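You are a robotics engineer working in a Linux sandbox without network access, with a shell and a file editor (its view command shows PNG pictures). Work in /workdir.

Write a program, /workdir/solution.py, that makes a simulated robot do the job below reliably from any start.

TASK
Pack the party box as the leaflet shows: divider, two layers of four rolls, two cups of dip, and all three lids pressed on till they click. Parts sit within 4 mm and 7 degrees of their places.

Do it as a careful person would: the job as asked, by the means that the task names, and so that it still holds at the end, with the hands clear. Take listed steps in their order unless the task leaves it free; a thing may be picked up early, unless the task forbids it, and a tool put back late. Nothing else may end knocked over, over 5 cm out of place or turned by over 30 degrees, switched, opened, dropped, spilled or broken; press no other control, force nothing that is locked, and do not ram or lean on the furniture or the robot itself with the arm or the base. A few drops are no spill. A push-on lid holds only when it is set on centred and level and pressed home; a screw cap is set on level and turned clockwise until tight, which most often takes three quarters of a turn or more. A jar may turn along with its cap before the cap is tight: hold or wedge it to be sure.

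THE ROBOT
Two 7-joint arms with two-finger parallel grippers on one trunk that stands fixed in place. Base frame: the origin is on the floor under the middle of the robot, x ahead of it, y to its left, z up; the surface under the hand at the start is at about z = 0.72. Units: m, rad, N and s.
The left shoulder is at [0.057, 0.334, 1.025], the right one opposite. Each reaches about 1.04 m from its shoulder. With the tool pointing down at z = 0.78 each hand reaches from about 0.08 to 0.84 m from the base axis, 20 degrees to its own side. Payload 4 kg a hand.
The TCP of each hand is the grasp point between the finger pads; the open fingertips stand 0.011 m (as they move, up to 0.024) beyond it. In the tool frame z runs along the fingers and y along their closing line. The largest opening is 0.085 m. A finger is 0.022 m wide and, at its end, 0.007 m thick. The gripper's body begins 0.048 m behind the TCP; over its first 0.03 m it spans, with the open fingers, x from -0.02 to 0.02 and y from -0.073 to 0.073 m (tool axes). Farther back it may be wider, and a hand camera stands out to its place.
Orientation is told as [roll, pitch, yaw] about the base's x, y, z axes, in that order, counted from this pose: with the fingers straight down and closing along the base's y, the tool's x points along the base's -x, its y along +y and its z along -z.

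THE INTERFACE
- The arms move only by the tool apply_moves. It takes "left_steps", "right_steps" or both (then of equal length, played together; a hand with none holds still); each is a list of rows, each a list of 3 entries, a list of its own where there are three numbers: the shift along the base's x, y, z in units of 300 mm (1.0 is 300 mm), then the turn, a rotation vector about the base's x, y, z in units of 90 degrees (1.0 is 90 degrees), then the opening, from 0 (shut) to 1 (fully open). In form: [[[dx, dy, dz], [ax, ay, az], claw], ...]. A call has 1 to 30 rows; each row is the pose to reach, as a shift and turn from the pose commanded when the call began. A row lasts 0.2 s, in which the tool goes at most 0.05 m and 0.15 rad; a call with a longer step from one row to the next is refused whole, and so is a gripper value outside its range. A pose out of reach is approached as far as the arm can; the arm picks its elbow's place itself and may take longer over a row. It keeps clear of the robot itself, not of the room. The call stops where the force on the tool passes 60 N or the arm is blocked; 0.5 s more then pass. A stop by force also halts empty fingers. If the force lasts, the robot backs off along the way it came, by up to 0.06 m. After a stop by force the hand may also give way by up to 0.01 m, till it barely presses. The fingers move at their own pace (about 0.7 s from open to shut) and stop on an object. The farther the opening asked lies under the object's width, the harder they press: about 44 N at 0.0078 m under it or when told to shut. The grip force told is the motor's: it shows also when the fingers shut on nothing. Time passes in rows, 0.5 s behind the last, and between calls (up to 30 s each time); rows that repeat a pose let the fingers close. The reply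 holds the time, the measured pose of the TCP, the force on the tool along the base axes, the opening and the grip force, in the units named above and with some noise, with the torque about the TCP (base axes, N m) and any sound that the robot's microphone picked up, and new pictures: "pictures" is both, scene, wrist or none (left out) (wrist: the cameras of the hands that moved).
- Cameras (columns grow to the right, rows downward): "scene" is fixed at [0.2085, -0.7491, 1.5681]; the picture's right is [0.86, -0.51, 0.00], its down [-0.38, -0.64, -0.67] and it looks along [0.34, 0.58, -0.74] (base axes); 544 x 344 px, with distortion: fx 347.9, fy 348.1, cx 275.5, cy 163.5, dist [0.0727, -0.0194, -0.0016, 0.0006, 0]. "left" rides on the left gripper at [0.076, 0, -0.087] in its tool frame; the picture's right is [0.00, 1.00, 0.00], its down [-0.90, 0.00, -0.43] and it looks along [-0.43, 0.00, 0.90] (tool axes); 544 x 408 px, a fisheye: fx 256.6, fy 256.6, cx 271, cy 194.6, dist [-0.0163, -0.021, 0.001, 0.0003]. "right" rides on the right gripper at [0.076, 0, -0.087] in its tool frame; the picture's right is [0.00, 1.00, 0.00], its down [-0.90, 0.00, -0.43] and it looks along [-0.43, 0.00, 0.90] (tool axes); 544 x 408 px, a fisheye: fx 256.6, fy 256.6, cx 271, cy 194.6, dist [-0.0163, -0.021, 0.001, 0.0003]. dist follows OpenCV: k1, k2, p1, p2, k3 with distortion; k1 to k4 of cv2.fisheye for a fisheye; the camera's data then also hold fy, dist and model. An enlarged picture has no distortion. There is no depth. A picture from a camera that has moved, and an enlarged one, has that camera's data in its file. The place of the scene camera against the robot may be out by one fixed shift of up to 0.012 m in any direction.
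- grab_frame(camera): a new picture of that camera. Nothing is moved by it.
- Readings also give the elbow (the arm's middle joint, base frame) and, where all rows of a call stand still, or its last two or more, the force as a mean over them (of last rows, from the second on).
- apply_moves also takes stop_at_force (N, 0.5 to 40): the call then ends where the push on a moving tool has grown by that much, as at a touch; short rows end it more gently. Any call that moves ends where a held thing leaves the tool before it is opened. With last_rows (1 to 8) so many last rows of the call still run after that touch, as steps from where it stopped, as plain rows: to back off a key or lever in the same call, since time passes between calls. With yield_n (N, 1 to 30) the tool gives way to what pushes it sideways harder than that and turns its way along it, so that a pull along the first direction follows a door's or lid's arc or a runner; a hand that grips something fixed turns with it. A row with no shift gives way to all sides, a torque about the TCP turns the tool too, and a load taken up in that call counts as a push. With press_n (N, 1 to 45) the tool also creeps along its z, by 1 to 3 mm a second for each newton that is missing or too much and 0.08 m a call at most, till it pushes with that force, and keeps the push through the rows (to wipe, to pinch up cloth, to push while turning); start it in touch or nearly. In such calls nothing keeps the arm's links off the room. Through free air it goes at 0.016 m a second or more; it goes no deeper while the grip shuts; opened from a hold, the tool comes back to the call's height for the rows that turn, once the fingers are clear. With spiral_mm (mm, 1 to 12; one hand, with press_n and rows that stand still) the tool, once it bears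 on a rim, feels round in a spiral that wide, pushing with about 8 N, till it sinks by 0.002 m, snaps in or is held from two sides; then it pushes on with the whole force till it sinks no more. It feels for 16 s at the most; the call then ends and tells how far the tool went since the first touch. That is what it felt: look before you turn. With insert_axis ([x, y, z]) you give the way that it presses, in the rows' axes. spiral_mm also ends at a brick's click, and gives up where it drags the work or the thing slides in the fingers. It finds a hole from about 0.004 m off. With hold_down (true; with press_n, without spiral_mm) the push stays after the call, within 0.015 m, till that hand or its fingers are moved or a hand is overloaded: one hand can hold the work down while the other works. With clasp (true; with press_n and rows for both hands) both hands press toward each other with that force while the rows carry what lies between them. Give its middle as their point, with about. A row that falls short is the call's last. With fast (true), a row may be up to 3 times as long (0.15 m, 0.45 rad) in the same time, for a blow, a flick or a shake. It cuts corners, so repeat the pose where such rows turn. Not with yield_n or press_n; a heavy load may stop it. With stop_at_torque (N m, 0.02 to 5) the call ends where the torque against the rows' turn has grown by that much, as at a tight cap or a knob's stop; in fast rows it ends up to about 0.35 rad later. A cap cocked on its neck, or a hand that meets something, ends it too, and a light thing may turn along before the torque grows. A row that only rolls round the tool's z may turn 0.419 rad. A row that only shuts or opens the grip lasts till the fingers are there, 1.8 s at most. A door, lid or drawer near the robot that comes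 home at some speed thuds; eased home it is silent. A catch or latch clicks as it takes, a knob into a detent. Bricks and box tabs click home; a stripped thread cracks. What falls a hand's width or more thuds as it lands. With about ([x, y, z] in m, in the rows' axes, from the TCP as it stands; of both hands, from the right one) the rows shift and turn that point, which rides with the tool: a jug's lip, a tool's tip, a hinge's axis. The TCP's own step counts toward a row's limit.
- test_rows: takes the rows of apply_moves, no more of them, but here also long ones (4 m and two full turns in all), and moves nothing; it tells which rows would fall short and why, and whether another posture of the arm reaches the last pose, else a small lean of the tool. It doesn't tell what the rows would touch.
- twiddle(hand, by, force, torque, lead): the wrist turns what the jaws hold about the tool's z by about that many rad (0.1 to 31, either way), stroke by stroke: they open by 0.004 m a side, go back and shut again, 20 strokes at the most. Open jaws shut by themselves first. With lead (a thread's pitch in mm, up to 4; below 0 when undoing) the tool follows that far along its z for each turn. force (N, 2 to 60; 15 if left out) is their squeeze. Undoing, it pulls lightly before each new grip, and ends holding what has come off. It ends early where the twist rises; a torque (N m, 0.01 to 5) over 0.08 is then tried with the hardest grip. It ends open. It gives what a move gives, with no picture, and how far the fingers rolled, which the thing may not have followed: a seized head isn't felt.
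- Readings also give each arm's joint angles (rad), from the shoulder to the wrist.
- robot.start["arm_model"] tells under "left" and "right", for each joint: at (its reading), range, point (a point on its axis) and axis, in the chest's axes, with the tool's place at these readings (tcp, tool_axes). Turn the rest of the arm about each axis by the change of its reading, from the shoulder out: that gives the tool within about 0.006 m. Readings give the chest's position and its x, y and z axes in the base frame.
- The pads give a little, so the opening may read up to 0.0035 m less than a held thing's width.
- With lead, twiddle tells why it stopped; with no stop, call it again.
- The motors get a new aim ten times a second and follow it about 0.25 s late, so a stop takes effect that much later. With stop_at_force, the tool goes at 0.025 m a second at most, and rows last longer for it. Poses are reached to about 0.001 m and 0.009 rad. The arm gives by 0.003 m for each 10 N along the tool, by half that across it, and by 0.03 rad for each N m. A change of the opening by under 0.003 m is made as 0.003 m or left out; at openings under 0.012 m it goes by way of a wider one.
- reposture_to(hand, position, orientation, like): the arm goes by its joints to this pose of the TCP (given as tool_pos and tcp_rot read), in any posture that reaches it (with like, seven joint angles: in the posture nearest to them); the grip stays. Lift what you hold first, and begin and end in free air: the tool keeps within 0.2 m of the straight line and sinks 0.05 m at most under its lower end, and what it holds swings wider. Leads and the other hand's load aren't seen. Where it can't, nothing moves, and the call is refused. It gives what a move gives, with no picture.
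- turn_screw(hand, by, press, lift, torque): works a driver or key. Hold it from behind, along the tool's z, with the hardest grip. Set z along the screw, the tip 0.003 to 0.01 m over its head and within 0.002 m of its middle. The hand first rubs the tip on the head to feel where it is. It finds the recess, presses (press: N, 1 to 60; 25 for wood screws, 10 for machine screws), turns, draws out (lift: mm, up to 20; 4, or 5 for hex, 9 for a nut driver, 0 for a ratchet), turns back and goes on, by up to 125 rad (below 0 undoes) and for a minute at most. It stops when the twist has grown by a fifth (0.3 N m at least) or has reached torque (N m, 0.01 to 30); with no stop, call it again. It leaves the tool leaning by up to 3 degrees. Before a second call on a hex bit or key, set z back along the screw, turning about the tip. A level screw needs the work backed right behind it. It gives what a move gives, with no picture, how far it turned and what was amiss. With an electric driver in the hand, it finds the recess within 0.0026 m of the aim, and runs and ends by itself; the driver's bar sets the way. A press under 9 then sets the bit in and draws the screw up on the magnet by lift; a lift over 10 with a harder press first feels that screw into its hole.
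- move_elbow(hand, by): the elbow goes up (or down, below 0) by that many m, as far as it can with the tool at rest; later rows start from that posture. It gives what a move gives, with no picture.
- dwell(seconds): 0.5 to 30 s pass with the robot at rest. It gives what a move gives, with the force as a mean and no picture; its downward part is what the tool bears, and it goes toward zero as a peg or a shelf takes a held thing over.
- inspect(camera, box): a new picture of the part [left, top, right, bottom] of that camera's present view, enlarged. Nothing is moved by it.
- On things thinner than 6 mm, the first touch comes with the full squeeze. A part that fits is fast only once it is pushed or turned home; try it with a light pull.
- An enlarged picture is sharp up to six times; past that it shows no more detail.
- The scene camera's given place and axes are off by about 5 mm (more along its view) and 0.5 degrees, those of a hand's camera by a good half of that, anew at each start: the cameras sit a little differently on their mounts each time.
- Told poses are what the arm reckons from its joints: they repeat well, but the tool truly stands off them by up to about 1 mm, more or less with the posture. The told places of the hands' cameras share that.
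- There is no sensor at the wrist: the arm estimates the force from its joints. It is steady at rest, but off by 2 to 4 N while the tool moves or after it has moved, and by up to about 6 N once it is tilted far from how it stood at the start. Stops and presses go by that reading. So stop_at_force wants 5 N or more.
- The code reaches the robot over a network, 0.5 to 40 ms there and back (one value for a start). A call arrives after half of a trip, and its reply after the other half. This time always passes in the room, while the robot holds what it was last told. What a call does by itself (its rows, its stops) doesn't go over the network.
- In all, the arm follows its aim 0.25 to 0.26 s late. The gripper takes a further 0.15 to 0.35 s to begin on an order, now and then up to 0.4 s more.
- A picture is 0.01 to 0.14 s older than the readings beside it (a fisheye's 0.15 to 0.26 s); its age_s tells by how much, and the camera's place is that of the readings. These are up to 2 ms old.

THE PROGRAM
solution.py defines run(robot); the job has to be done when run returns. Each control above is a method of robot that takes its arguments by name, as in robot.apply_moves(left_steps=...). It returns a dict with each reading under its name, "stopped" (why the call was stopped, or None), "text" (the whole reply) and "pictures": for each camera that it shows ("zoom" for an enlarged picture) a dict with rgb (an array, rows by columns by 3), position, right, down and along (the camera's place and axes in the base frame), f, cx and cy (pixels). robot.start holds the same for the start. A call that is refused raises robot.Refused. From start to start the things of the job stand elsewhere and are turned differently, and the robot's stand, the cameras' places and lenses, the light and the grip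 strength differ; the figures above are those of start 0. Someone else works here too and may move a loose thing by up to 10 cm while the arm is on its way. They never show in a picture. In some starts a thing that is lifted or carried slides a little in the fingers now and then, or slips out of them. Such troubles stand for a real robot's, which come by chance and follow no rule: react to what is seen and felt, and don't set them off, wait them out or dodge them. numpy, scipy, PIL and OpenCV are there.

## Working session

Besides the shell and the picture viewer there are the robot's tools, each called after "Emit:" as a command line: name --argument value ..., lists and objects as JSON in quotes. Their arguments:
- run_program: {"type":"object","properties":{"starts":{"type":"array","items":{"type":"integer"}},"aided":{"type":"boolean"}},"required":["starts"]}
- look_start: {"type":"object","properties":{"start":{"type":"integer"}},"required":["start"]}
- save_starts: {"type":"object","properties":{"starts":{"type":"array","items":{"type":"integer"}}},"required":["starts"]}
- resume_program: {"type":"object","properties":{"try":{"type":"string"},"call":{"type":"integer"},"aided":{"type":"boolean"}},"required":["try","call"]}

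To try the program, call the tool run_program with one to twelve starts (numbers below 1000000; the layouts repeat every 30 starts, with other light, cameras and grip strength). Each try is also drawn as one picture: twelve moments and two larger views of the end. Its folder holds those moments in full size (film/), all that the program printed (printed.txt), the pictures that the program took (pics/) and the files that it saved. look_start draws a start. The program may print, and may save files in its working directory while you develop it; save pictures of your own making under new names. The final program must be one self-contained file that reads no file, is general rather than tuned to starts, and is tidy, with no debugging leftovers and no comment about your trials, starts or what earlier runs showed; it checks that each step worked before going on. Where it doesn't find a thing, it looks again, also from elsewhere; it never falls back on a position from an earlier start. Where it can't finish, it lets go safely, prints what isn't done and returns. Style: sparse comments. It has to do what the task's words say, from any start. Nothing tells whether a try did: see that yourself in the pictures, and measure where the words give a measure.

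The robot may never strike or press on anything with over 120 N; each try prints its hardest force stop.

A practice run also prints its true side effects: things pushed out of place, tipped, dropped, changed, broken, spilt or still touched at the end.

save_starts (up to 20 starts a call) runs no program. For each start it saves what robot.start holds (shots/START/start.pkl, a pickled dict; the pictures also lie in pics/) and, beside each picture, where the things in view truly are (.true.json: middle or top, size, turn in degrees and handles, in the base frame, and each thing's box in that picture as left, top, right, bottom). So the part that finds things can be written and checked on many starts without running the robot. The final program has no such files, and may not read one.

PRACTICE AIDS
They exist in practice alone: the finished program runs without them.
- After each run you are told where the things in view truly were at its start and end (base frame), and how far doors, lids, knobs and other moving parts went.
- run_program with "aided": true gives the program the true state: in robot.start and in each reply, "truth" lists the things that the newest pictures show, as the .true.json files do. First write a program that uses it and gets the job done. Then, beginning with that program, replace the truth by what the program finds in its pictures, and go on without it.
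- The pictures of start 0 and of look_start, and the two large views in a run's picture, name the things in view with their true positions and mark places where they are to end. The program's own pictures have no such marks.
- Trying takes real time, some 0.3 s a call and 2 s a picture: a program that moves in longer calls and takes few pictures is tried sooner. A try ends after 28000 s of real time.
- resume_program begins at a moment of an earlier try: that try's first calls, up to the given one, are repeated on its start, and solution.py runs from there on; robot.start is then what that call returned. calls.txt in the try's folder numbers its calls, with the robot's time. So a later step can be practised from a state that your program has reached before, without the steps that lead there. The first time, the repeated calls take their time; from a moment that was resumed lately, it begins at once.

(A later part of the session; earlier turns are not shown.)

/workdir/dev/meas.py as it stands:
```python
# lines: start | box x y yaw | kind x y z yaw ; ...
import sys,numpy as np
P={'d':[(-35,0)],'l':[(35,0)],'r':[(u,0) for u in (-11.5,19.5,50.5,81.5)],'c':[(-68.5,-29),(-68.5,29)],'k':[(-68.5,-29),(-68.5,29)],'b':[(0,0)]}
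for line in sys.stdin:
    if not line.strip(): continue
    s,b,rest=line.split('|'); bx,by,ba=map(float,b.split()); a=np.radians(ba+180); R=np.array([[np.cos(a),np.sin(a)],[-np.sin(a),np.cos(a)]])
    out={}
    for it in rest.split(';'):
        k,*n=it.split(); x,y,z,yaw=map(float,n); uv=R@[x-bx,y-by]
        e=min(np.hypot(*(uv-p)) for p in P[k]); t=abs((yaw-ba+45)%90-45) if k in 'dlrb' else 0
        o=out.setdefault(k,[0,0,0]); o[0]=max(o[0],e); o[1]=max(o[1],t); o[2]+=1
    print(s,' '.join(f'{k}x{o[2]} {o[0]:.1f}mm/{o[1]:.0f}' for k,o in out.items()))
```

```bash
cd /workdir; grep -v "CHECK" runs/084_start265/log.txt | sed -n 8,90p | cut -c1-200; ls runs/084_start265/*poise* | head
```

```text
007 ribs [[62, 90, 49, -90, 24, 30], [-12, -51, -80, -19, -21, 24]]
008   elbow left 11 [ 0.653  0.737 -0.307  0.969  0.204  1.463 -0.904] None
009   elbow left 17 [ 0.543  0.773 -0.318  1.169  0.236  1.236  0.368] None
013 mount left [ 2.  -0.5 -0.4] [-0.23 -0.14  0.02] [519.6 -86.5 782.0 a99.0 s1.00] [1. 1. 1. 1. 1. 1.]
013 ribs [[50, 90, 90, -90, -30, 0], [4, -5, -80, -90, -7, 9]]
013 == evening out layer 2 683.5
014 EVEN [ 1.  -2.5] 0.98 [ 1.6 -0.7]1.00 [ 0.8 -0.3]1.00 [-0.7  1.4]1.00 [ 1.1 -0.9]1.00
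015   nudge [-1.   2.5] touch -1.2 False [-0.2  1.3  3.4]
015    went [-0.9  1.1  0.3] [ 1.3 -1.8  3.6]
016 EVEN [ 0.4 -1.1] 0.97 [1.  0.8]1.00 [0.2 1.1]1.00 [-1.4  2.8]1.00 [0.5 0.5]1.00
017   nudge [ 1.6 -3.3] touch -2.1 False [1.  1.  0.7]
017    went [ 1.9 -2.6 -0.4] [-1.  -0.4  0.9]
018 EVEN [ 0.8 -2.2] 0.98 [ 1.4 -0.4]1.00 [ 0.5 -0. ]1.00 [-0.9  1.4]1.00 [ 0.9 -0.5]1.00
019   nudge [ 1.3 -2.6] touch -2.1 False [-0.9  0.7  2.5]
019    went [ 1.6 -1.4 -0.3] [0.4 0.7 1.5]
020 EVEN [ 0.9 -2.4] 0.98 [ 1.5 -0.4]1.00 [ 0.6 -0. ]1.00 [-0.9  1.4]1.00 [ 1.  -0.5]1.00
021   nudge [ 1.4 -3.8] touch -2.4 False [-1.8 -0.2  2.6]
021    went [ 1.3 -3.7 -0.6] [0.2 1.8 3.3]
022 EVEN [ 1.  -2.5] 0.98 [ 1.6 -0.4]1.00 [ 0.7 -0.1]1.00 [-0.7  1.3]1.00 [ 1.  -0.6]1.00
023 STOP stopped in row 13 (left hand): the force on the tool changed by as much as was asked; the commanded pose now l
023   nudge [ 1.2 -5. ] touch -1.7 True [0.6 1.  2.2]
023    bear -2.0 [0.5 0.9 3.1]
023    went [ 1.7 -4.9 -0.2] [0.4 0.8 1.9]
024 EVEN [ 1.  -2.2] 0.98 [ 1.6 -0.3]1.00 [0.7 0. ]1.00 [-0.7  1.3]1.00 [ 1.1 -0.5]1.00
025   nudge [ 1.2 -4.8] touch -2.7 False [0.  1.  2.1]
025    went [ 0.8 -3.8 -0.6] [0.4 1.6 2.5]
026 EVEN [ 1.  -2.5] 0.98 [ 1.6 -0.4]1.00 [ 0.8 -0.1]1.00 [-0.7  1.3]1.00 [ 1.1 -0.7]1.00
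027   nudge [ 1.2 -5. ] touch -2.7 False [-0.6  1.7  3.5]
027    went [ 1.3 -3.7 -0.5] [1.9 3.3 2.9]
028 EVEN [ 1.1 -2.6] 0.99 [ 1.7 -0.4]1.00 [ 0.8 -0.1]1.00 [-0.7  1.3]1.00 [ 1.2 -0.7]1.00
029   nudge [ 1.3 -5. ] touch -2.7 False [-1.3  0.3  2.2]
029    went [ 2.  -4.6 -0.6] [0.3 1.8 1.2]
030 EVEN [ 1.1 -2.3] 0.96 [ 1.7 -0.4]1.00 [ 0.9 -0.1]1.00 [-0.7  1.3]1.00 [ 1.2 -0.6]1.00
031   nudge [ 1.2 -4.8] touch -2.7 False [ 0.3 -2.1  2.3]
031    went [ 2.1 -4.6 -0.3] [-0.7  2.1  3. ]
032 EVEN [ 1.  -2.5] 0.97 [ 1.6 -0.4]1.00 [ 0.8 -0.1]1.00 [-0.7  1.2]1.00 [ 1.1 -0.6]1.00
033   nudge [ 1.2 -4.8] touch -2.9 False [-2.   0.7  2.8]
033    went [ 1.9 -4.4 -0.6] [-0.4  2.   1.8]
034 EVEN [ 1.1 -2.3] 0.98 [ 1.6 -0.3]1.00 [0.8 0. ]1.00 [-0.6  1.1]1.00 [ 1.1 -0.5]1.00
035   nudge [ 1.1 -4.6] touch -3.1 False [ 0.8 -0.2  3. ]
035    went [ 0.6 -2.7 -0.5] [0.7 1.5 3.8]
036 EVEN [ 1.1 -2.4] 0.99 [ 1.6 -0.3]1.00 [ 0.9 -0.1]1.00 [-0.6  1. ]1.00 [ 1.2 -0.6]1.00
037   nudge [ 1.1 -4.6] touch -2.8 False [0.5 0.1 3.8]
037    went [ 1.6 -3.9 -0.4] [0.7 0.4 1.5]
038 EVEN [ 1.1 -2.6] 0.98 [ 1.7 -0.3]1.00 [ 0.8 -0. ]1.00 [-0.6  1. ]1.00 [ 1.2 -0.6]1.00
runs/084_start265/015l_poise.pkl
runs/084_start265/015l_poise.png
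runs/084_start265/017l_poise.pkl
runs/084_start265/017l_poise.png
runs/084_start265/019l_poise.pkl
runs/084_start265/019l_poise.png
runs/084_start265/021l_poise.pkl
runs/084_start265/021l_poise.png
runs/084_start265/023l_poise.pkl
runs/084_start265/023l_poise.png
```

```bash
cd /workdir; cp -r dev/src dev/old/src_085; python dev/tidy.py /workdir/solution.py; cp solution.py dev/old/solution_085.py; grep -n "log(\|#dev\|SKIP\|open(" solution.py; grep -n "#" solution.py; diff dev/old/solution_083.py solution.py
```

```text
unused view in tinted 550
unused pose in tinted 550
unused eye in outline 560
unused eye in outline 617
unused eye in outline 705
unused eye in outline 717
once __call__
1545 lines; longest 120 ; over 120: 0
524:    return 100 * np.log(paleness(rgb) + 20)
906:            tones = np.log(view.sample(view.rgb.sum(-1), way(spots)) + 30).reshape(2, -1)
340:# An outline has a row for each edge point: place, outward and lengthwise direction, and kind.
341:# The kind is the width of a bright line, or one of these:
515:# From higher up, the edges of a small thing blur into one.
771:    # Finding things
897:    # Handling things
928:            # The jaws end a little wider with each grip, then much narrower: only that grip holds a roll.
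962:            # A finger may stand on a tray's edge, and pass it with the jaws narrower.
970:            # It may lie against a tray's edge, which was then between the jaws.
1071:    # Parts that fell
1211:    # The leaflet's steps
1288:        # Pushed across, it rolls and so lags behind the finger.
1373:            # In the last rounds only the places in the box count.
1278c1278
<         """Nudges a roll toward its place, by one end if it lies askew, and more firmly if it stayed put before."""
---
>         """Nudges a roll toward its place: by one end if it lies askew, farther and more firmly if it stayed put."""
1285a1286
>         along += 1.2 * repeats * MM * np.sign(along) * (abs(along) > MM)
1367c1368
<             offsets = [apart(roll.at, goal.at + side * drift / 2) for side in (-1, 1)]
---
>             offsets = [apart(roll.at, goal.at + side * share) for side in (-1, 1)]
1372c1373,1375
<             goals = [self.flute(layer, u).moved(drift / 2) for u in FLUTES]
---
>             # In the last rounds only the places in the box count.
>             share = drift / 2 * (within < 3.65 * MM)
>             goals = [self.flute(layer, u).moved(share) for u in FLUTES]
```

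Emit:
run_program --starts '[272,273,274,275,276,277,278,279,280,281,282,283]'

```text
start 272: the program ran to its end; ended at 786 s after 608 calls; force stops 0; side effects: none; picture: runs/085_start272/film.png
truly, at the start (base frame, m): party box middle [0.435, -0.13, 0.751], turned -90.0 degrees; divider middle [0.355, -0.537, 0.751], turned -90.0 degrees; fluted liner middle [0.518, -0.345, 0.737], turned -90.0 degrees; fried party roll middle [0.519, 0.276, 0.734], turned -1.0 degrees; fried party roll middle [0.518, 0.221, 0.734], turned -1.0 degrees; fried party roll middle [0.517, 0.166, 0.734], turned -1.0 degrees; fried party roll middle [0.515, 0.111, 0.734], turned -1.0 degrees; fluted liner middle [0.518, -0.495, 0.737], turned -90.0 degrees; fried party roll middle [0.412, 0.279, 0.734], turned -1.0 degrees; fried party roll middle [0.411, 0.224, 0.734], turned -1.0 degrees; fried party roll middle [0.41, 0.169, 0.734], turned -1.0 degrees; fried party roll middle [0.408, 0.114, 0.734], turned -1.0 degrees; dip cup middle [0.32, 0.275, 0.742], turned -91.0 degrees; dip cup middle [0.318, 0.202, 0.742], turned -91.0 degrees; cup lid middle [0.317, 0.129, 0.728], turned -91.0 degrees; cup lid middle [0.315, 0.056, 0.728], turned -91.0 degrees
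truly, at the end (base frame, m): party box middle [0.438, -0.128, 0.751], turned -90.0 degrees; divider middle [0.438, -0.163, 0.751], turned -90.0 degrees; fluted liner middle [0.438, -0.093, 0.737], turned -90.0 degrees; fried party roll middle [0.439, -0.14, 0.762], turned 0.0 degrees; fried party roll middle [0.44, -0.078, 0.762], turned 1.0 degrees; fluted liner middle [0.439, -0.094, 0.763], turned -89.0 degrees; fried party roll middle [0.438, -0.049, 0.762], turned 1.0 degrees; fried party roll middle [0.441, -0.11, 0.762], turned 3.0 degrees; dip cup middle [0.409, -0.197, 0.742], turned -94.0 degrees; dip cup middle [0.468, -0.196, 0.742], turned -47.0 degrees; cup lid middle [0.468, -0.196, 0.758], turned -136.0 degrees; cup lid middle [0.409, -0.197, 0.758], turned -33.0 degrees; party box lid middle [0.438, -0.128, 0.789], turned -90.0 degrees
The box is packed and all three lids clicked.

start 273: the program ran to its end; ended at 863 s after 670 calls; force stops 0; side effects: none; picture: runs/085_start273/film.png
truly, at the start (base frame, m): party box middle [0.385, -0.13, 0.751], turned -90.0 degrees; divider middle [0.307, -0.529, 0.751], turned -88.0 degrees; fluted liner middle [0.464, -0.332, 0.737], turned -88.0 degrees; fried party roll middle [0.458, 0.274, 0.734], turned 1.0 degrees; fried party roll middle [0.459, 0.219, 0.734], turned 1.0 degrees; fried party roll middle [0.46, 0.164, 0.734], turned 1.0 degrees; fried party roll middle [0.461, 0.109, 0.734], turned 1.0 degrees; fluted liner middle [0.469, -0.482, 0.737], turned -88.0 degrees; fried party roll middle [0.351, 0.273, 0.734], turned 1.0 degrees; fried party roll middle [0.352, 0.218, 0.734], turned 1.0 degrees; fried party roll middle [0.353, 0.163, 0.734], turned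 1.0 degrees; fried party roll middle [0.354, 0.108, 0.734], turned 1.0 degrees; dip cup middle [0.259, 0.266, 0.742], turned -89.0 degrees; dip cup middle [0.26, 0.193, 0.742], turned -89.0 degrees; cup lid middle [0.261, 0.12, 0.728], turned -89.0 degrees; cup lid middle [0.262, 0.047, 0.728], turned -89.0 degrees
truly, at the end (base frame, m): party box middle [0.471, -0.138, 0.751], turned -89.0 degrees; divider middle [0.471, -0.173, 0.751], turned -89.0 degrees; fluted liner middle [0.468, -0.104, 0.737], turned -90.0 degrees; fried party roll middle [0.47, -0.149, 0.762], turned 1.0 degrees; fried party roll middle [0.469, -0.119, 0.762], turned 1.0 degrees; fluted liner middle [0.47, -0.104, 0.763], turned -90.0 degrees; fried party roll middle [0.469, -0.057, 0.762], turned 1.0 degrees; fried party roll middle [0.468, -0.087, 0.762], turned 1.0 degrees; dip cup middle [0.502, -0.206, 0.742], turned -54.0 degrees; dip cup middle [0.442, -0.207, 0.742], turned -54.0 degrees; cup lid middle [0.502, -0.206, 0.758], turned -43.0 degrees; cup lid middle [0.442, -0.207, 0.758], turned -30.0 degrees; party box lid middle [0.471, -0.138, 0.789], turned -89.0 degrees
The box is packed and all three lids clicked.

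start 274: the program ran to its end; ended at 752 s after 601 calls; force stops 0; side effects: none; picture: runs/085_start274/film.png
truly, at the start (base frame, m): party box middle [0.522, -0.181, 0.751], turned -94.0 degrees; divider middle [0.455, -0.587, 0.751], turned -90.0 degrees; fluted liner middle [0.618, -0.395, 0.737], turned -90.0 degrees; fried party roll middle [0.601, 0.216, 0.734], turned 2.0 degrees; fried party roll middle [0.603, 0.161, 0.734], turned 2.0 degrees; fried party roll middle [0.605, 0.106, 0.734], turned 2.0 degrees; fried party roll middle [0.607, 0.051, 0.734], turned 2.0 degrees; fluted liner middle [0.618, -0.545, 0.737], turned -90.0 degrees; fried party roll middle [0.494, 0.212, 0.734], turned 2.0 degrees; fried party roll middle [0.496, 0.157, 0.734], turned 2.0 degrees; fried party roll middle [0.498, 0.102, 0.734], turned 2.0 degrees; fried party roll middle [0.5, 0.047, 0.734], turned 2.0 degrees; dip cup middle [0.402, 0.203, 0.742], turned -88.0 degrees; dip cup middle [0.405, 0.13, 0.742], turned -88.0 degrees; cup lid middle [0.408, 0.057, 0.728], turned -88.0 degrees; cup lid middle [0.41, -0.016, 0.728], turned -88.0 degrees
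truly, at the end (base frame, m): party box middle [0.525, -0.18, 0.751], turned -94.0 degrees; divider middle [0.522, -0.215, 0.751], turned -94.0 degrees; fluted liner middle [0.527, -0.146, 0.763], turned -94.0 degrees; fried party roll middle [0.524, -0.193, 0.762], turned -4.0 degrees; fried party roll middle [0.53, -0.098, 0.762], turned -3.0 degrees; fried party roll middle [0.529, -0.13, 0.762], turned -4.0 degrees; fried party roll middle [0.524, -0.161, 0.762], turned -5.0 degrees; dip cup middle [0.49, -0.247, 0.742], turned -92.0 degrees; dip cup middle [0.55, -0.25, 0.742], turned -59.0 degrees; cup lid middle [0.55, -0.25, 0.758], turned -48.0 degrees; cup lid middle [0.49, -0.247, 0.758], turned -150.0 degrees; party box lid middle [0.525, -0.18, 0.789], turned -94.0 degrees
The liner has to be taken anew.
The box is packed and all three lids clicked.

start 275: the program ran to its end; ended at 719 s after 569 calls; force stops 0; side effects: none; picture: runs/085_start275/film.png
truly, at the start (base frame, m): party box middle [0.425, -0.233, 0.751], turned -85.0 degrees; divider middle [0.355, -0.637, 0.751], turned -90.0 degrees; fluted liner middle [0.518, -0.445, 0.737], turned -90.0 degrees; fried party roll middle [0.52, 0.179, 0.734], turned 2.0 degrees; fried party roll middle [0.522, 0.124, 0.734], turned 2.0 degrees; fried party roll middle [0.524, 0.069, 0.734], turned 2.0 degrees; fried party roll middle [0.526, 0.014, 0.734], turned 2.0 degrees; fluted liner middle [0.518, -0.595, 0.737], turned -90.0 degrees; fried party roll middle [0.413, 0.175, 0.734], turned 2.0 degrees; fried party roll middle [0.415, 0.12, 0.734], turned 2.0 degrees; fried party roll middle [0.417, 0.065, 0.734], turned 2.0 degrees; fried party roll middle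 [0.419, 0.01, 0.734], turned 2.0 degrees; dip cup middle [0.321, 0.166, 0.742], turned -88.0 degrees; dip cup middle [0.324, 0.093, 0.742], turned -88.0 degrees; cup lid middle [0.327, 0.02, 0.728], turned -88.0 degrees; cup lid middle [0.329, -0.053, 0.728], turned -88.0 degrees
truly, at the end (base frame, m): party box middle [0.426, -0.233, 0.751], turned -85.0 degrees; divider middle [0.43, -0.268, 0.751], turned -85.0 degrees; fluted liner middle [0.423, -0.199, 0.763], turned -85.0 degrees; fried party roll middle [0.427, -0.244, 0.762], turned 5.0 degrees; fried party roll middle [0.422, -0.183, 0.762], turned 4.0 degrees; fried party roll middle [0.427, -0.245, 0.736], turned 5.0 degrees; fried party roll middle [0.422, -0.183, 0.736], turned 5.0 degrees; fluted liner middle [0.424, -0.199, 0.737], turned -85.0 degrees; fried party roll middle [0.42, -0.153, 0.762], turned 5.0 degrees; fried party roll middle [0.425, -0.215, 0.762], turned 4.0 degrees; fried party roll middle [0.419, -0.15, 0.736], turned 5.0 degrees; fried party roll middle [0.425, -0.214, 0.736], turned 5.0 degrees; dip cup middle [0.462, -0.299, 0.742], turned -127.0 degrees; dip cup middle [0.403, -0.304, 0.742], turned -50.0 degrees; cup lid middle [0.403, -0.304, 0.758], turned -38.0 degrees; cup lid middle [0.462, -0.299, 0.758], turned -23.0 degrees
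The box is packed and all three lids clicked.

start 276: the program ran to its end; ended at 745 s after 599 calls; force stops 0; side effects: none; picture: runs/085_start276/film.png
truly, at the start (base frame, m): party box middle [0.483, -0.234, 0.751], turned -91.0 degrees; divider middle [0.41, -0.644, 0.751], turned -86.0 degrees; fluted liner middle [0.56, -0.441, 0.737], turned -86.0 degrees; fried party roll middle [0.559, 0.177, 0.734], turned 1.0 degrees; fried party roll middle [0.561, 0.122, 0.734], turned 1.0 degrees; fried party roll middle [0.562, 0.067, 0.734], turned 1.0 degrees; fried party roll middle [0.564, 0.012, 0.734], turned 1.0 degrees; fluted liner middle [0.57, -0.591, 0.737], turned -86.0 degrees; fried party roll middle [0.452, 0.174, 0.734], turned 1.0 degrees; fried party roll middle [0.454, 0.119, 0.734], turned 1.0 degrees; fried party roll middle [0.455, 0.064, 0.734], turned 1.0 degrees; fried party roll middle [0.457, 0.009, 0.734], turned 1.0 degrees; dip cup middle [0.361, 0.166, 0.742], turned -89.0 degrees; dip cup middle [0.363, 0.093, 0.742], turned -89.0 degrees; cup lid middle [0.364, 0.02, 0.728], turned -89.0 degrees; cup lid middle [0.366, -0.053, 0.728], turned -89.0 degrees
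truly, at the end (base frame, m): party box middle [0.486, -0.235, 0.751], turned -91.0 degrees; divider middle [0.486, -0.269, 0.751], turned -91.0 degrees; fluted liner middle [0.486, -0.2, 0.763], turned -91.0 degrees; fried party roll middle [0.486, -0.245, 0.762], turned -1.0 degrees; fried party roll middle [0.487, -0.185, 0.762], turned -2.0 degrees; fried party roll middle [0.486, -0.246, 0.736], turned 0.0 degrees; fried party roll middle [0.486, -0.184, 0.736], turned 0.0 degrees; fluted liner middle [0.487, -0.2, 0.737], turned -90.0 degrees; fried party roll middle [0.486, -0.154, 0.762], turned -1.0 degrees; fried party roll middle [0.486, -0.216, 0.762], turned -1.0 degrees; fried party roll middle [0.487, -0.153, 0.736], turned -1.0 degrees; fried party roll middle [0.486, -0.215, 0.736], turned 1.0 degrees; dip cup middle [0.516, -0.303, 0.742], turned -134.0 degrees; dip cup middle [0.457, -0.302, 0.742], turned -57.0 degrees; cup lid middle [0.457, -0.302, 0.758], turned -44.0 degrees; cup lid middle [0.516, -0.303, 0.758], turned -44.0 degrees
The box is packed and all three lids clicked.

start 277: the program ran to its end; ended at 944 s after 740 calls; force stops 0; side effects: none; picture: runs/085_start277/film.png
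truly, at the start (base frame, m): party box middle [0.517, -0.082, 0.751], turned -86.0 degrees; divider middle [0.455, -0.487, 0.751], turned -90.0 degrees; fluted liner middle [0.618, -0.295, 0.737], turned -90.0 degrees; fried party roll middle [0.621, 0.332, 0.734], turned 1.0 degrees; fried party roll middle [0.622, 0.277, 0.734], turned 1.0 degrees; fried party roll middle [0.623, 0.222, 0.734], turned 1.0 degrees; fried party roll middle [0.625, 0.167, 0.734], turned 1.0 degrees; fluted liner middle [0.618, -0.445, 0.737], turned -90.0 degrees; fried party roll middle [0.514, 0.329, 0.734], turned 1.0 degrees; fried party roll middle [0.515, 0.274, 0.734], turned 1.0 degrees; fried party roll middle [0.516, 0.219, 0.734], turned 1.0 degrees; fried party roll middle [0.518, 0.164, 0.734], turned 1.0 degrees; dip cup middle [0.422, 0.321, 0.742], turned -89.0 degrees; dip cup middle [0.424, 0.248, 0.742], turned -89.0 degrees; cup lid middle [0.425, 0.175, 0.728], turned -89.0 degrees; cup lid middle [0.427, 0.102, 0.728], turned -89.0 degrees
truly, at the end (base frame, m): party box middle [0.52, -0.082, 0.751], turned -85.0 degrees; divider middle [0.523, -0.117, 0.751], turned -85.0 degrees; fluted liner middle [0.517, -0.047, 0.763], turned -85.0 degrees; fried party roll middle [0.52, -0.094, 0.762], turned 5.0 degrees; fried party roll middle [0.515, -0.033, 0.762], turned 4.0 degrees; fluted liner middle [0.517, -0.047, 0.737], turned -86.0 degrees; fried party roll middle [0.514, -0.002, 0.762], turned 5.0 degrees; fried party roll middle [0.518, -0.062, 0.762], turned 5.0 degrees; dip cup middle [0.555, -0.147, 0.742], turned -83.0 degrees; dip cup middle [0.496, -0.151, 0.742], turned -50.0 degrees; cup lid middle [0.496, -0.151, 0.758], turned -89.0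 degrees; cup lid middle [0.555, -0.147, 0.758], turned -26.0 degrees; party box lid middle [0.52, -0.082, 0.789], turned -85.0 degrees
The box is packed and all three lids clicked.

start 278: the program ran to its end; ended at 764 s after 611 calls; force stops 0; side effects: none; picture: runs/085_start278/film.png
truly, at the start (base frame, m): party box middle [0.436, -0.247, 0.751], turned -88.0 degrees; divider middle [0.355, -0.637, 0.751], turned -90.0 degrees; fluted liner middle [0.518, -0.445, 0.737], turned -90.0 degrees; fried party roll middle [0.528, 0.178, 0.734], turned 1.0 degrees; fried party roll middle [0.529, 0.123, 0.734], turned 1.0 degrees; fried party roll middle [0.529, 0.068, 0.734], turned 1.0 degrees; fried party roll middle [0.53, 0.013, 0.734], turned 1.0 degrees; fluted liner middle [0.518, -0.595, 0.737], turned -90.0 degrees; fried party roll middle [0.421, 0.177, 0.734], turned 1.0 degrees; fried party roll middle [0.422, 0.122, 0.734], turned 1.0 degrees; fried party roll middle [0.422, 0.067, 0.734], turned 1.0 degrees; fried party roll middle [0.423, 0.012, 0.734], turned 1.0 degrees; dip cup middle [0.329, 0.17, 0.742], turned -89.0 degrees; dip cup middle [0.33, 0.097, 0.742], turned -89.0 degrees; cup lid middle [0.331, 0.024, 0.728], turned -89.0 degrees; cup lid middle [0.331, -0.049, 0.728], turned -89.0 degrees
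truly, at the end (base frame, m): party box middle [0.438, -0.247, 0.751], turned -88.0 degrees; divider middle [0.44, -0.283, 0.751], turned -88.0 degrees; fluted liner middle [0.437, -0.213, 0.763], turned -88.0 degrees; fried party roll middle [0.438, -0.258, 0.762], turned 2.0 degrees; fried party roll middle [0.435, -0.197, 0.762], turned 2.0 degrees; fried party roll middle [0.438, -0.259, 0.736], turned 2.0 degrees; fried party roll middle [0.436, -0.198, 0.736], turned 3.0 degrees; fluted liner middle [0.436, -0.213, 0.737], turned -88.0 degrees; fried party roll middle [0.433, -0.168, 0.762], turned 2.0 degrees; fried party roll middle [0.438, -0.229, 0.762], turned 2.0 degrees; fried party roll middle [0.433, -0.165, 0.736], turned 2.0 degrees; fried party roll middle [0.435, -0.228, 0.736], turned 2.0 degrees; dip cup middle [0.471, -0.314, 0.742], turned -131.0 degrees; dip cup middle [0.411, -0.317, 0.742], turned -53.0 degrees; cup lid middle [0.411, -0.317, 0.758], turned -41.0 degrees; cup lid middle [0.471, -0.314, 0.758], turned -32.0 degrees
The cup lid has to be taken anew.
The box is packed and all three lids clicked.

start 279: the program ran to its end; ended at 816 s after 642 calls; force stops 0; side effects: none; picture: runs/085_start279/film.png
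truly, at the start (base frame, m): party box middle [0.522, -0.188, 0.751], turned -87.0 degrees; divider middle [0.455, -0.587, 0.751], turned -90.0 degrees; fluted liner middle [0.618, -0.395, 0.737], turned -90.0 degrees; fried party roll middle [0.603, 0.234, 0.734], turned 0.0 degrees; fried party roll middle [0.603, 0.179, 0.734], turned 0.0 degrees; fried party roll middle [0.603, 0.124, 0.734], turned 0.0 degrees; fried party roll middle [0.603, 0.069, 0.734], turned 0.0 degrees; fluted liner middle [0.618, -0.545, 0.737], turned -90.0 degrees; fried party roll middle [0.496, 0.234, 0.734], turned 0.0 degrees; fried party roll middle [0.496, 0.179, 0.734], turned 0.0 degrees; fried party roll middle [0.496, 0.124, 0.734], turned 0.0 degrees; fried party roll middle [0.496, 0.069, 0.734], turned 0.0 degrees; dip cup middle [0.404, 0.227, 0.742], turned -90.0 degrees; dip cup middle [0.404, 0.154, 0.742], turned -90.0 degrees; cup lid middle [0.404, 0.081, 0.728], turned -90.0 degrees; cup lid middle [0.405, 0.008, 0.728], turned -90.0 degrees
truly, at the end (base frame, m): party box middle [0.523, -0.188, 0.751], turned -87.0 degrees; divider middle [0.525, -0.223, 0.751], turned -87.0 degrees; fluted liner middle [0.522, -0.153, 0.737], turned -87.0 degrees; fried party roll middle [0.525, -0.198, 0.762], turned 3.0 degrees; fried party roll middle [0.523, -0.137, 0.762], turned 2.0 degrees; fried party roll middle [0.523, -0.168, 0.762], turned 4.0 degrees; fluted liner middle [0.521, -0.153, 0.763], turned -87.0 degrees; fried party roll middle [0.519, -0.108, 0.762], turned 3.0 degrees; dip cup middle [0.496, -0.258, 0.742], turned -87.0 degrees; dip cup middle [0.557, -0.254, 0.742], turned -132.0 degrees; cup lid middle [0.557, -0.254, 0.758], turned -53.0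 degrees; cup lid middle [0.496, -0.258, 0.758], turned -30.0 degrees; party box lid middle [0.523, -0.188, 0.789], turned -87.0 degrees
The box is packed and all three lids clicked.

start 280: the program ran to its end; ended at 789 s after 618 calls; force stops 0; side effects: none; picture: runs/085_start280/film.png
truly, at the start (base frame, m): party box middle [0.419, -0.181, 0.751], turned -93.0 degrees; divider middle [0.355, -0.587, 0.751], turned -90.0 degrees; fluted liner middle [0.518, -0.395, 0.737], turned -90.0 degrees; fried party roll middle [0.517, 0.225, 0.734], turned 0.0 degrees; fried party roll middle [0.517, 0.17, 0.734], turned 0.0 degrees; fried party roll middle [0.517, 0.115, 0.734], turned 0.0 degrees; fried party roll middle [0.517, 0.06, 0.734], turned 0.0 degrees; fluted liner middle [0.518, -0.545, 0.737], turned -90.0 degrees; fried party roll middle [0.41, 0.225, 0.734], turned 0.0 degrees; fried party roll middle [0.41, 0.17, 0.734], turned 0.0 degrees; fried party roll middle [0.41, 0.115, 0.734], turned 0.0 degrees; fried party roll middle [0.41, 0.06, 0.734], turned 0.0 degrees; dip cup middle [0.318, 0.219, 0.742], turned -90.0 degrees; dip cup middle [0.318, 0.146, 0.742], turned -90.0 degrees; cup lid middle [0.318, 0.073, 0.728], turned -90.0 degrees; cup lid middle [0.318, 0.0, 0.728], turned -90.0 degrees
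truly, at the end (base frame, m): party box middle [0.42, -0.181, 0.751], turned -93.0 degrees; divider middle [0.418, -0.216, 0.751], turned -93.0 degrees; fried party roll middle [0.419, -0.192, 0.762], turned -3.0 degrees; fried party roll middle [0.422, -0.131, 0.762], turned -3.0 degrees; fluted liner middle [0.422, -0.147, 0.763], turned -93.0 degrees; fried party roll middle [0.424, -0.101, 0.762], turned -3.0 degrees; fried party roll middle [0.421, -0.163, 0.762], turned -5.0 degrees; dip cup middle [0.447, -0.25, 0.742], turned -130.0 degrees; dip cup middle [0.388, -0.247, 0.742], turned -58.0 degrees; cup lid middle [0.388, -0.247, 0.758], turned -47.0 degrees; cup lid middle [0.447, -0.25, 0.758], turned -48.0 degrees; party box lid middle [0.42, -0.181, 0.789], turned -93.0 degrees
The box is packed and all three lids clicked.

start 281: the program ran to its end; ended at 834 s after 660 calls; force stops 0; side effects: none; picture: runs/085_start281/film.png
truly, at the start (base frame, m): party box middle [0.421, -0.185, 0.751], turned -85.0 degrees; divider middle [0.357, -0.579, 0.751], turned -91.0 degrees; fluted liner middle [0.523, -0.389, 0.737], turned -91.0 degrees; fried party roll middle [0.52, 0.225, 0.734], turned 3.0 degrees; fried party roll middle [0.523, 0.17, 0.734], turned 3.0 degrees; fried party roll middle [0.526, 0.115, 0.734], turned 3.0 degrees; fried party roll middle [0.529, 0.06, 0.734], turned 3.0 degrees; fluted liner middle [0.521, -0.539, 0.737], turned -91.0 degrees; fried party roll middle [0.413, 0.219, 0.734], turned 3.0 degrees; fried party roll middle [0.416, 0.164, 0.734], turned 3.0 degrees; fried party roll middle [0.419, 0.11, 0.734], turned 3.0 degrees; fried party roll middle [0.422, 0.055, 0.734],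 turned 3.0 degrees; dip cup middle [0.322, 0.208, 0.742], turned -87.0 degrees; dip cup middle [0.325, 0.135, 0.742], turned -87.0 degrees; cup lid middle [0.329, 0.063, 0.728], turned -87.0 degrees; cup lid middle [0.333, -0.01, 0.728], turned -87.0 degrees
truly, at the end (base frame, m): party box middle [0.426, -0.183, 0.751], turned -85.0 degrees; divider middle [0.429, -0.218, 0.751], turned -85.0 degrees; fluted liner middle [0.423, -0.148, 0.763], turned -85.0 degrees; fried party roll middle [0.428, -0.195, 0.762], turned 5.0 degrees; fried party roll middle [0.423, -0.133, 0.762], turned 6.0 degrees; fluted liner middle [0.426, -0.147, 0.737], turned -85.0 degrees; fried party roll middle [0.42, -0.103, 0.762], turned 5.0 degrees; fried party roll middle [0.426, -0.164, 0.762], turned 8.0 degrees; dip cup middle [0.462, -0.248, 0.742], turned -126.0 degrees; dip cup middle [0.403, -0.254, 0.742], turned -51.0 degrees; cup lid middle [0.403, -0.254, 0.758], turned -36.0 degrees; cup lid middle [0.462, -0.248, 0.758], turned -23.0 degrees; party box lid middle [0.426, -0.183, 0.789], turned -85.0 degrees
The liner slipped from the hand.
The box is packed and all three lids clicked.

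start 282: the program ran to its end; ended at 863 s after 690 calls; force stops 0; side effects: none; picture: runs/085_start282/film.png
truly, at the start (base frame, m): party box middle [0.383, -0.193, 0.751], turned -94.0 degrees; divider middle [0.305, -0.587, 0.751], turned -90.0 degrees; fluted liner middle [0.468, -0.395, 0.737], turned -90.0 degrees; fried party roll middle [0.463, 0.232, 0.734], turned 0.0 degrees; fried party roll middle [0.463, 0.177, 0.734], turned 0.0 degrees; fried party roll middle [0.463, 0.122, 0.734], turned 0.0 degrees; fried party roll middle [0.463, 0.067, 0.734], turned 0.0 degrees; fluted liner middle [0.468, -0.545, 0.737], turned -90.0 degrees; fried party roll middle [0.356, 0.232, 0.734], turned 0.0 degrees; fried party roll middle [0.356, 0.177, 0.734], turned 0.0 degrees; fried party roll middle [0.356, 0.122, 0.734], turned 0.0 degrees; fried party roll middle [0.356, 0.067, 0.734], turned 0.0 degrees; dip cup middle [0.264, 0.227, 0.742], turned -90.0 degrees; dip cup middle [0.264, 0.154, 0.742], turned -90.0 degrees; cup lid middle [0.264, 0.081, 0.728], turned -90.0 degrees; cup lid middle [0.264, 0.008, 0.728], turned -90.0 degrees
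truly, at the end (base frame, m): party box middle [0.384, -0.193, 0.751], turned -94.0 degrees; divider middle [0.381, -0.228, 0.751], turned -94.0 degrees; fluted liner middle [0.386, -0.157, 0.737], turned -94.0 degrees; fried party roll middle [0.382, -0.205, 0.762], turned -5.0 degrees; fried party roll middle [0.387, -0.145, 0.762], turned -4.0 degrees; fried party roll middle [0.385, -0.205, 0.736], turned -4.0 degrees; fried party roll middle [0.388, -0.142, 0.736], turned -4.0 degrees; fluted liner middle [0.386, -0.158, 0.763], turned -94.0 degrees; fried party roll middle [0.388, -0.114, 0.762], turned -4.0 degrees; fried party roll middle [0.386, -0.172, 0.762], turned -4.0 degrees; fried party roll middle [0.391, -0.112, 0.736], turned -4.0 degrees; fried party roll middle [0.384, -0.175, 0.736], turned -4.0 degrees; dip cup middle [0.409, -0.262, 0.742], turned -139.0 degrees; dip cup middle [0.35, -0.259, 0.742], turned -61.0 degrees; cup lid middle [0.409, -0.262, 0.758], turned -52.0 degrees; cup lid middle [0.35, -0.259, 0.758], turned -35.0 degrees
The liner slipped from the hand.
The box is packed and all three lids clicked.

start 283: the program ran to its end; ended at 800 s after 633 calls; force stops 0; side effects: none; picture: runs/085_start283/film.png
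truly, at the start (base frame, m): party box middle [0.52, -0.136, 0.751], turned -92.0 degrees; divider middle [0.455, -0.537, 0.751], turned -90.0 degrees; fluted liner middle [0.618, -0.345, 0.737], turned -90.0 degrees; fried party roll middle [0.605, 0.277, 0.734], turned 3.0 degrees; fried party roll middle [0.608, 0.222, 0.734], turned 3.0 degrees; fried party roll middle [0.611, 0.167, 0.734], turned 3.0 degrees; fried party roll middle [0.614, 0.112, 0.734], turned 3.0 degrees; fluted liner middle [0.618, -0.495, 0.737], turned -90.0 degrees; fried party roll middle [0.498, 0.271, 0.734], turned 3.0 degrees; fried party roll middle [0.501, 0.216, 0.734], turned 3.0 degrees; fried party roll middle [0.504, 0.161, 0.734], turned 3.0 degrees; fried party roll middle [0.507, 0.106, 0.734], turned 3.0 degrees; dip cup middle [0.407, 0.26, 0.742], turned -87.0 degrees; dip cup middle [0.411, 0.187, 0.742], turned -87.0 degrees; cup lid middle [0.415, 0.114, 0.728], turned -87.0 degrees; cup lid middle [0.419, 0.041, 0.728], turned -87.0 degrees
truly, at the end (base frame, m): party box middle [0.522, -0.135, 0.751], turned -92.0 degrees; divider middle [0.522, -0.169, 0.751], turned -92.0 degrees; fluted liner middle [0.522, -0.099, 0.737], turned -92.0 degrees; fried party roll middle [0.52, -0.148, 0.762], turned -2.0 degrees; fried party roll middle [0.522, -0.086, 0.762], turned -2.0 degrees; fluted liner middle [0.521, -0.101, 0.763], turned -92.0 degrees; fried party roll middle [0.523, -0.055, 0.762], turned -2.0 degrees; fried party roll middle [0.522, -0.114, 0.762], turned -2.0 degrees; dip cup middle [0.491, -0.202, 0.742], turned -87.0 degrees; dip cup middle [0.55, -0.203, 0.742], turned -132.0 degrees; cup lid middle [0.55, -0.203, 0.758], turned -125.0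 degrees; cup lid middle [0.491, -0.202, 0.758], turned -148.0 degrees; party box lid middle [0.522, -0.135, 0.789], turned -92.0 degrees
The box is packed and all three lids clicked.
```

```bash
cd /workdir; cmp solution.py dev/old/solution_085.py && echo same; python dev/meas.py <<'E'
272|438 -128 -90|d 438 -163 751 -90;l 438 -93 737 -90;r 439 -140 762 0;r 440 -78 762 1;l 439 -94 763 -89;r 438 -49 762 1;r 441 -110 762 3;c 409 -197 742 0;c 468 -196 742 0;b 438 -128 789 -90
273|471 -138 -89|d 471 -173 751 -89;l 468 -104 737 -90;r 470 -149 762 1;r 469 -119 762 1;l 470 -104 763 -90;r 469 -57 762 1;r 468 -87 762 1;c 502 -206 742 0;c 442 -207 742 0;b 471 -138 789 -89
274|525 -180 -94|d 522 -215 751 -94;l 527 -146 763 -94;r 524 -193 762 -4;r 530 -98 762 -3;r 529 -130 762 -4;r 524 -161 762 -5;c 490 -247 742 0;c 550 -250 742 0;b 525 -180 789 -94
275|426 -233 -85|d 430 -268 751 -85;l 423 -199 763 -85;r 427 -244 762 5;r 422 -183 762 4;r 427 -245 736 5;r 422 -183 736 5;l 424 -199 737 -85;r 420 -153 762 5;r 425 -215 762 4;r 419 -150 736 5;r 425 -214 736 5;c 462 -299 742 0;c 403 -304 742 0
276|486 -235 -91|d 486 -269 751 -91;l 486 -200 763 -91;r 486 -245 762 -1;r 487 -185 762 -2;r 486 -246 736 0;r 486 -184 736 0;l 487 -200 737 -90;r 486 -154 762 -1;r 486 -216 762 -1;r 487 -153 736 -1;r 486 -215 736 1;c 516 -303 742 0;c 457 -302 742 0
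277|520 -82 -85|d 523 -117 751 -85;l 517 -47 763 -85;r 520 -94 762 5;r 515 -33 762 4;l 517 -47 737 -86;r 514 -2 762 5;r 518 -62 762 5;c 555 -147 742 0;c 496 -151 742 0;b 520 -82 789 -85
278|438 -247 -88|d 440 -283 751 -88;l 437 -213 763 -88;r 438 -258 762 2;r 435 -197 762 2;r 438 -259 736 2;r 436 -198 736 3;l 436 -213 737 -88;r 433 -168 762 2;r 438 -229 762 2;r 433 -165 736 2;r 435 -228 736 2;c 471 -314 742 0;c 411 -317 742 0
279|523 -188 -87|d 525 -223 751 -87;l 522 -153 737 -87;r 525 -198 762 3;r 523 -137 762 2;r 523 -168 762 4;l 521 -153 763 -87;r 519 -108 762 3;c 496 -258 742 0;c 557 -254 742 0;b 523 -188 789 -87
280|420 -181 -93|d 418 -216 751 -93;r 419 -192 762 -3;r 422 -131 762 -3;l 422 -147 763 -93;r 424 -101 762 -3;r 421 -163 762 -5;c 447 -250 742 0;c 388 -247 742 0;b 420 -181 789 -93
281|426 -183 -85|d 429 -218 751 -85;l 423 -148 763 -85;r 428 -195 762 5;r 423 -133 762 6;l 426 -147 737 -85;r 420 -103 762 5;r 426 -164 762 8;c 462 -248 742 0;c 403 -254 742 0;b 426 -183 789 -85
282|384 -193 -94|d 381 -228 751 -94;l 386 -157 737 -94;r 382 -205 762 -5;r 387 -145 762 -4;r 385 -205 736 -4;r 388 -142 736 -4;l 386 -158 763 -94;r 388 -114 762 -4;r 386 -172 762 -4;r 391 -112 736 -4;r 384 -175 736 -4;c 409 -262 742 0;c 350 -259 742 0
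283|522 -135 -92|d 522 -169 751 -92;l 522 -99 737 -92;r 520 -148 762 -2;r 522 -86 762 -2;l 521 -101 763 -92;r 523 -55 762 -2;r 522 -114 762 -2;c 491 -202 742 0;c 550 -203 742 0;b 522 -135 789 -92
E
python - <<'P'
import cv2,glob,numpy as np
ims=[]
for s in range(272,284):
    f=sorted(p for p in glob.glob(f'runs/085_start{s}/pics/*.png') if 'zoom' not in p)[-1]
    im=cv2.resize(cv2.imread(f),None,fx=.75,fy=.75,interpolation=cv2.INTER_AREA); cv2.putText(im,str(s),(4,22),0,.7,(0,255,255),2); ims.append(im)
cv2.imwrite('pics/m.png',np.vstack([np.hstack(ims[i:i+4]) for i in range(0,12,4)]))
P
```

```text
same
272 dx1 0.0mm/0 lx2 1.4mm/1 rx4 3.4mm/3 cx2 1.1mm/0 bx1 0.0mm/0
273 dx1 0.6mm/0 lx2 2.6mm/1 rx4 2.2mm/0 cx2 1.2mm/0 bx1 0.0mm/0
274 dx1 0.6mm/0 lx1 1.0mm/0 rx4 2.4mm/1 cx2 1.5mm/0 bx1 0.0mm/0
275 dx1 1.0mm/0 lx2 1.4mm/0 rx8 1.8mm/1 cx2 1.2mm/0
276 dx1 1.2mm/0 lx2 0.6mm/1 rx8 1.5mm/2 cx2 2.4mm/0
277 dx1 0.1mm/0 lx2 0.1mm/1 rx4 1.6mm/1 cx2 2.1mm/0 bx1 0.0mm/0
278 dx1 1.3mm/0 lx2 1.3mm/0 rx8 3.3mm/1 cx2 1.7mm/0
279 dx1 0.2mm/0 lx2 0.8mm/0 rx4 2.7mm/1 cx2 1.7mm/0 bx1 0.0mm/0
280 dx1 0.2mm/0 rx4 1.5mm/2 lx1 1.0mm/0 cx2 1.9mm/0 bx1 0.0mm/0
281 dx1 0.1mm/0 lx2 3.3mm/0 rx4 1.8mm/3 cx2 1.3mm/0 bx1 0.0mm/0
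282 dx1 0.6mm/0 lx2 1.2mm/0 rx8 2.9mm/1 cx2 1.6mm/0
283 dx1 1.6mm/0 lx2 2.4mm/0 rx4 2.3mm/0 cx2 2.0mm/0 bx1 0.0mm/0
```

View /workdir/pics/m.png

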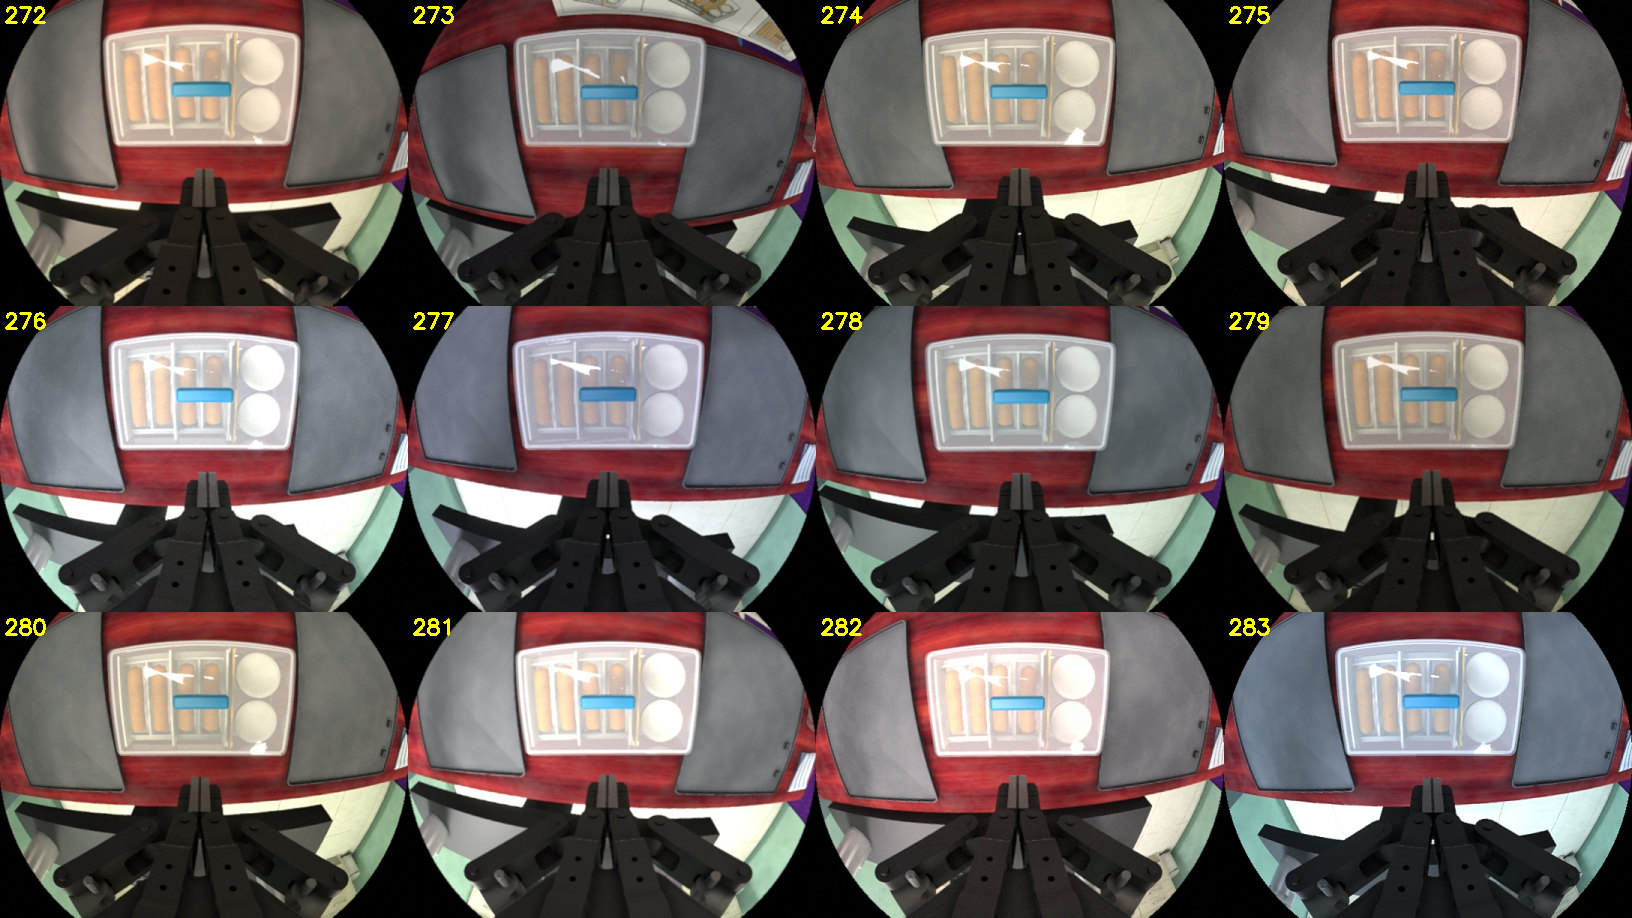

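View /workdir/runs/085_start273/film.png

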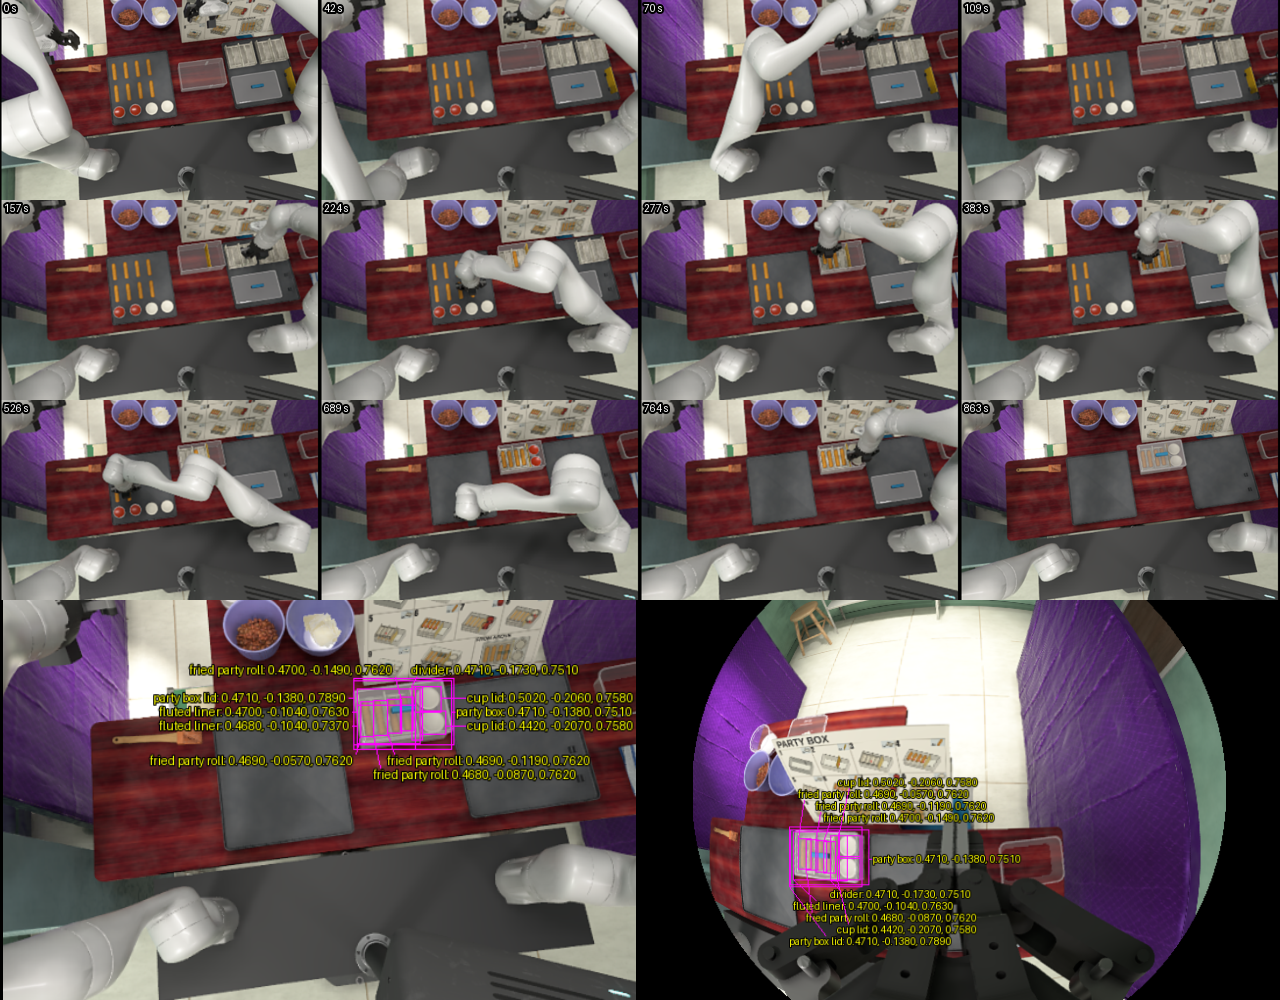

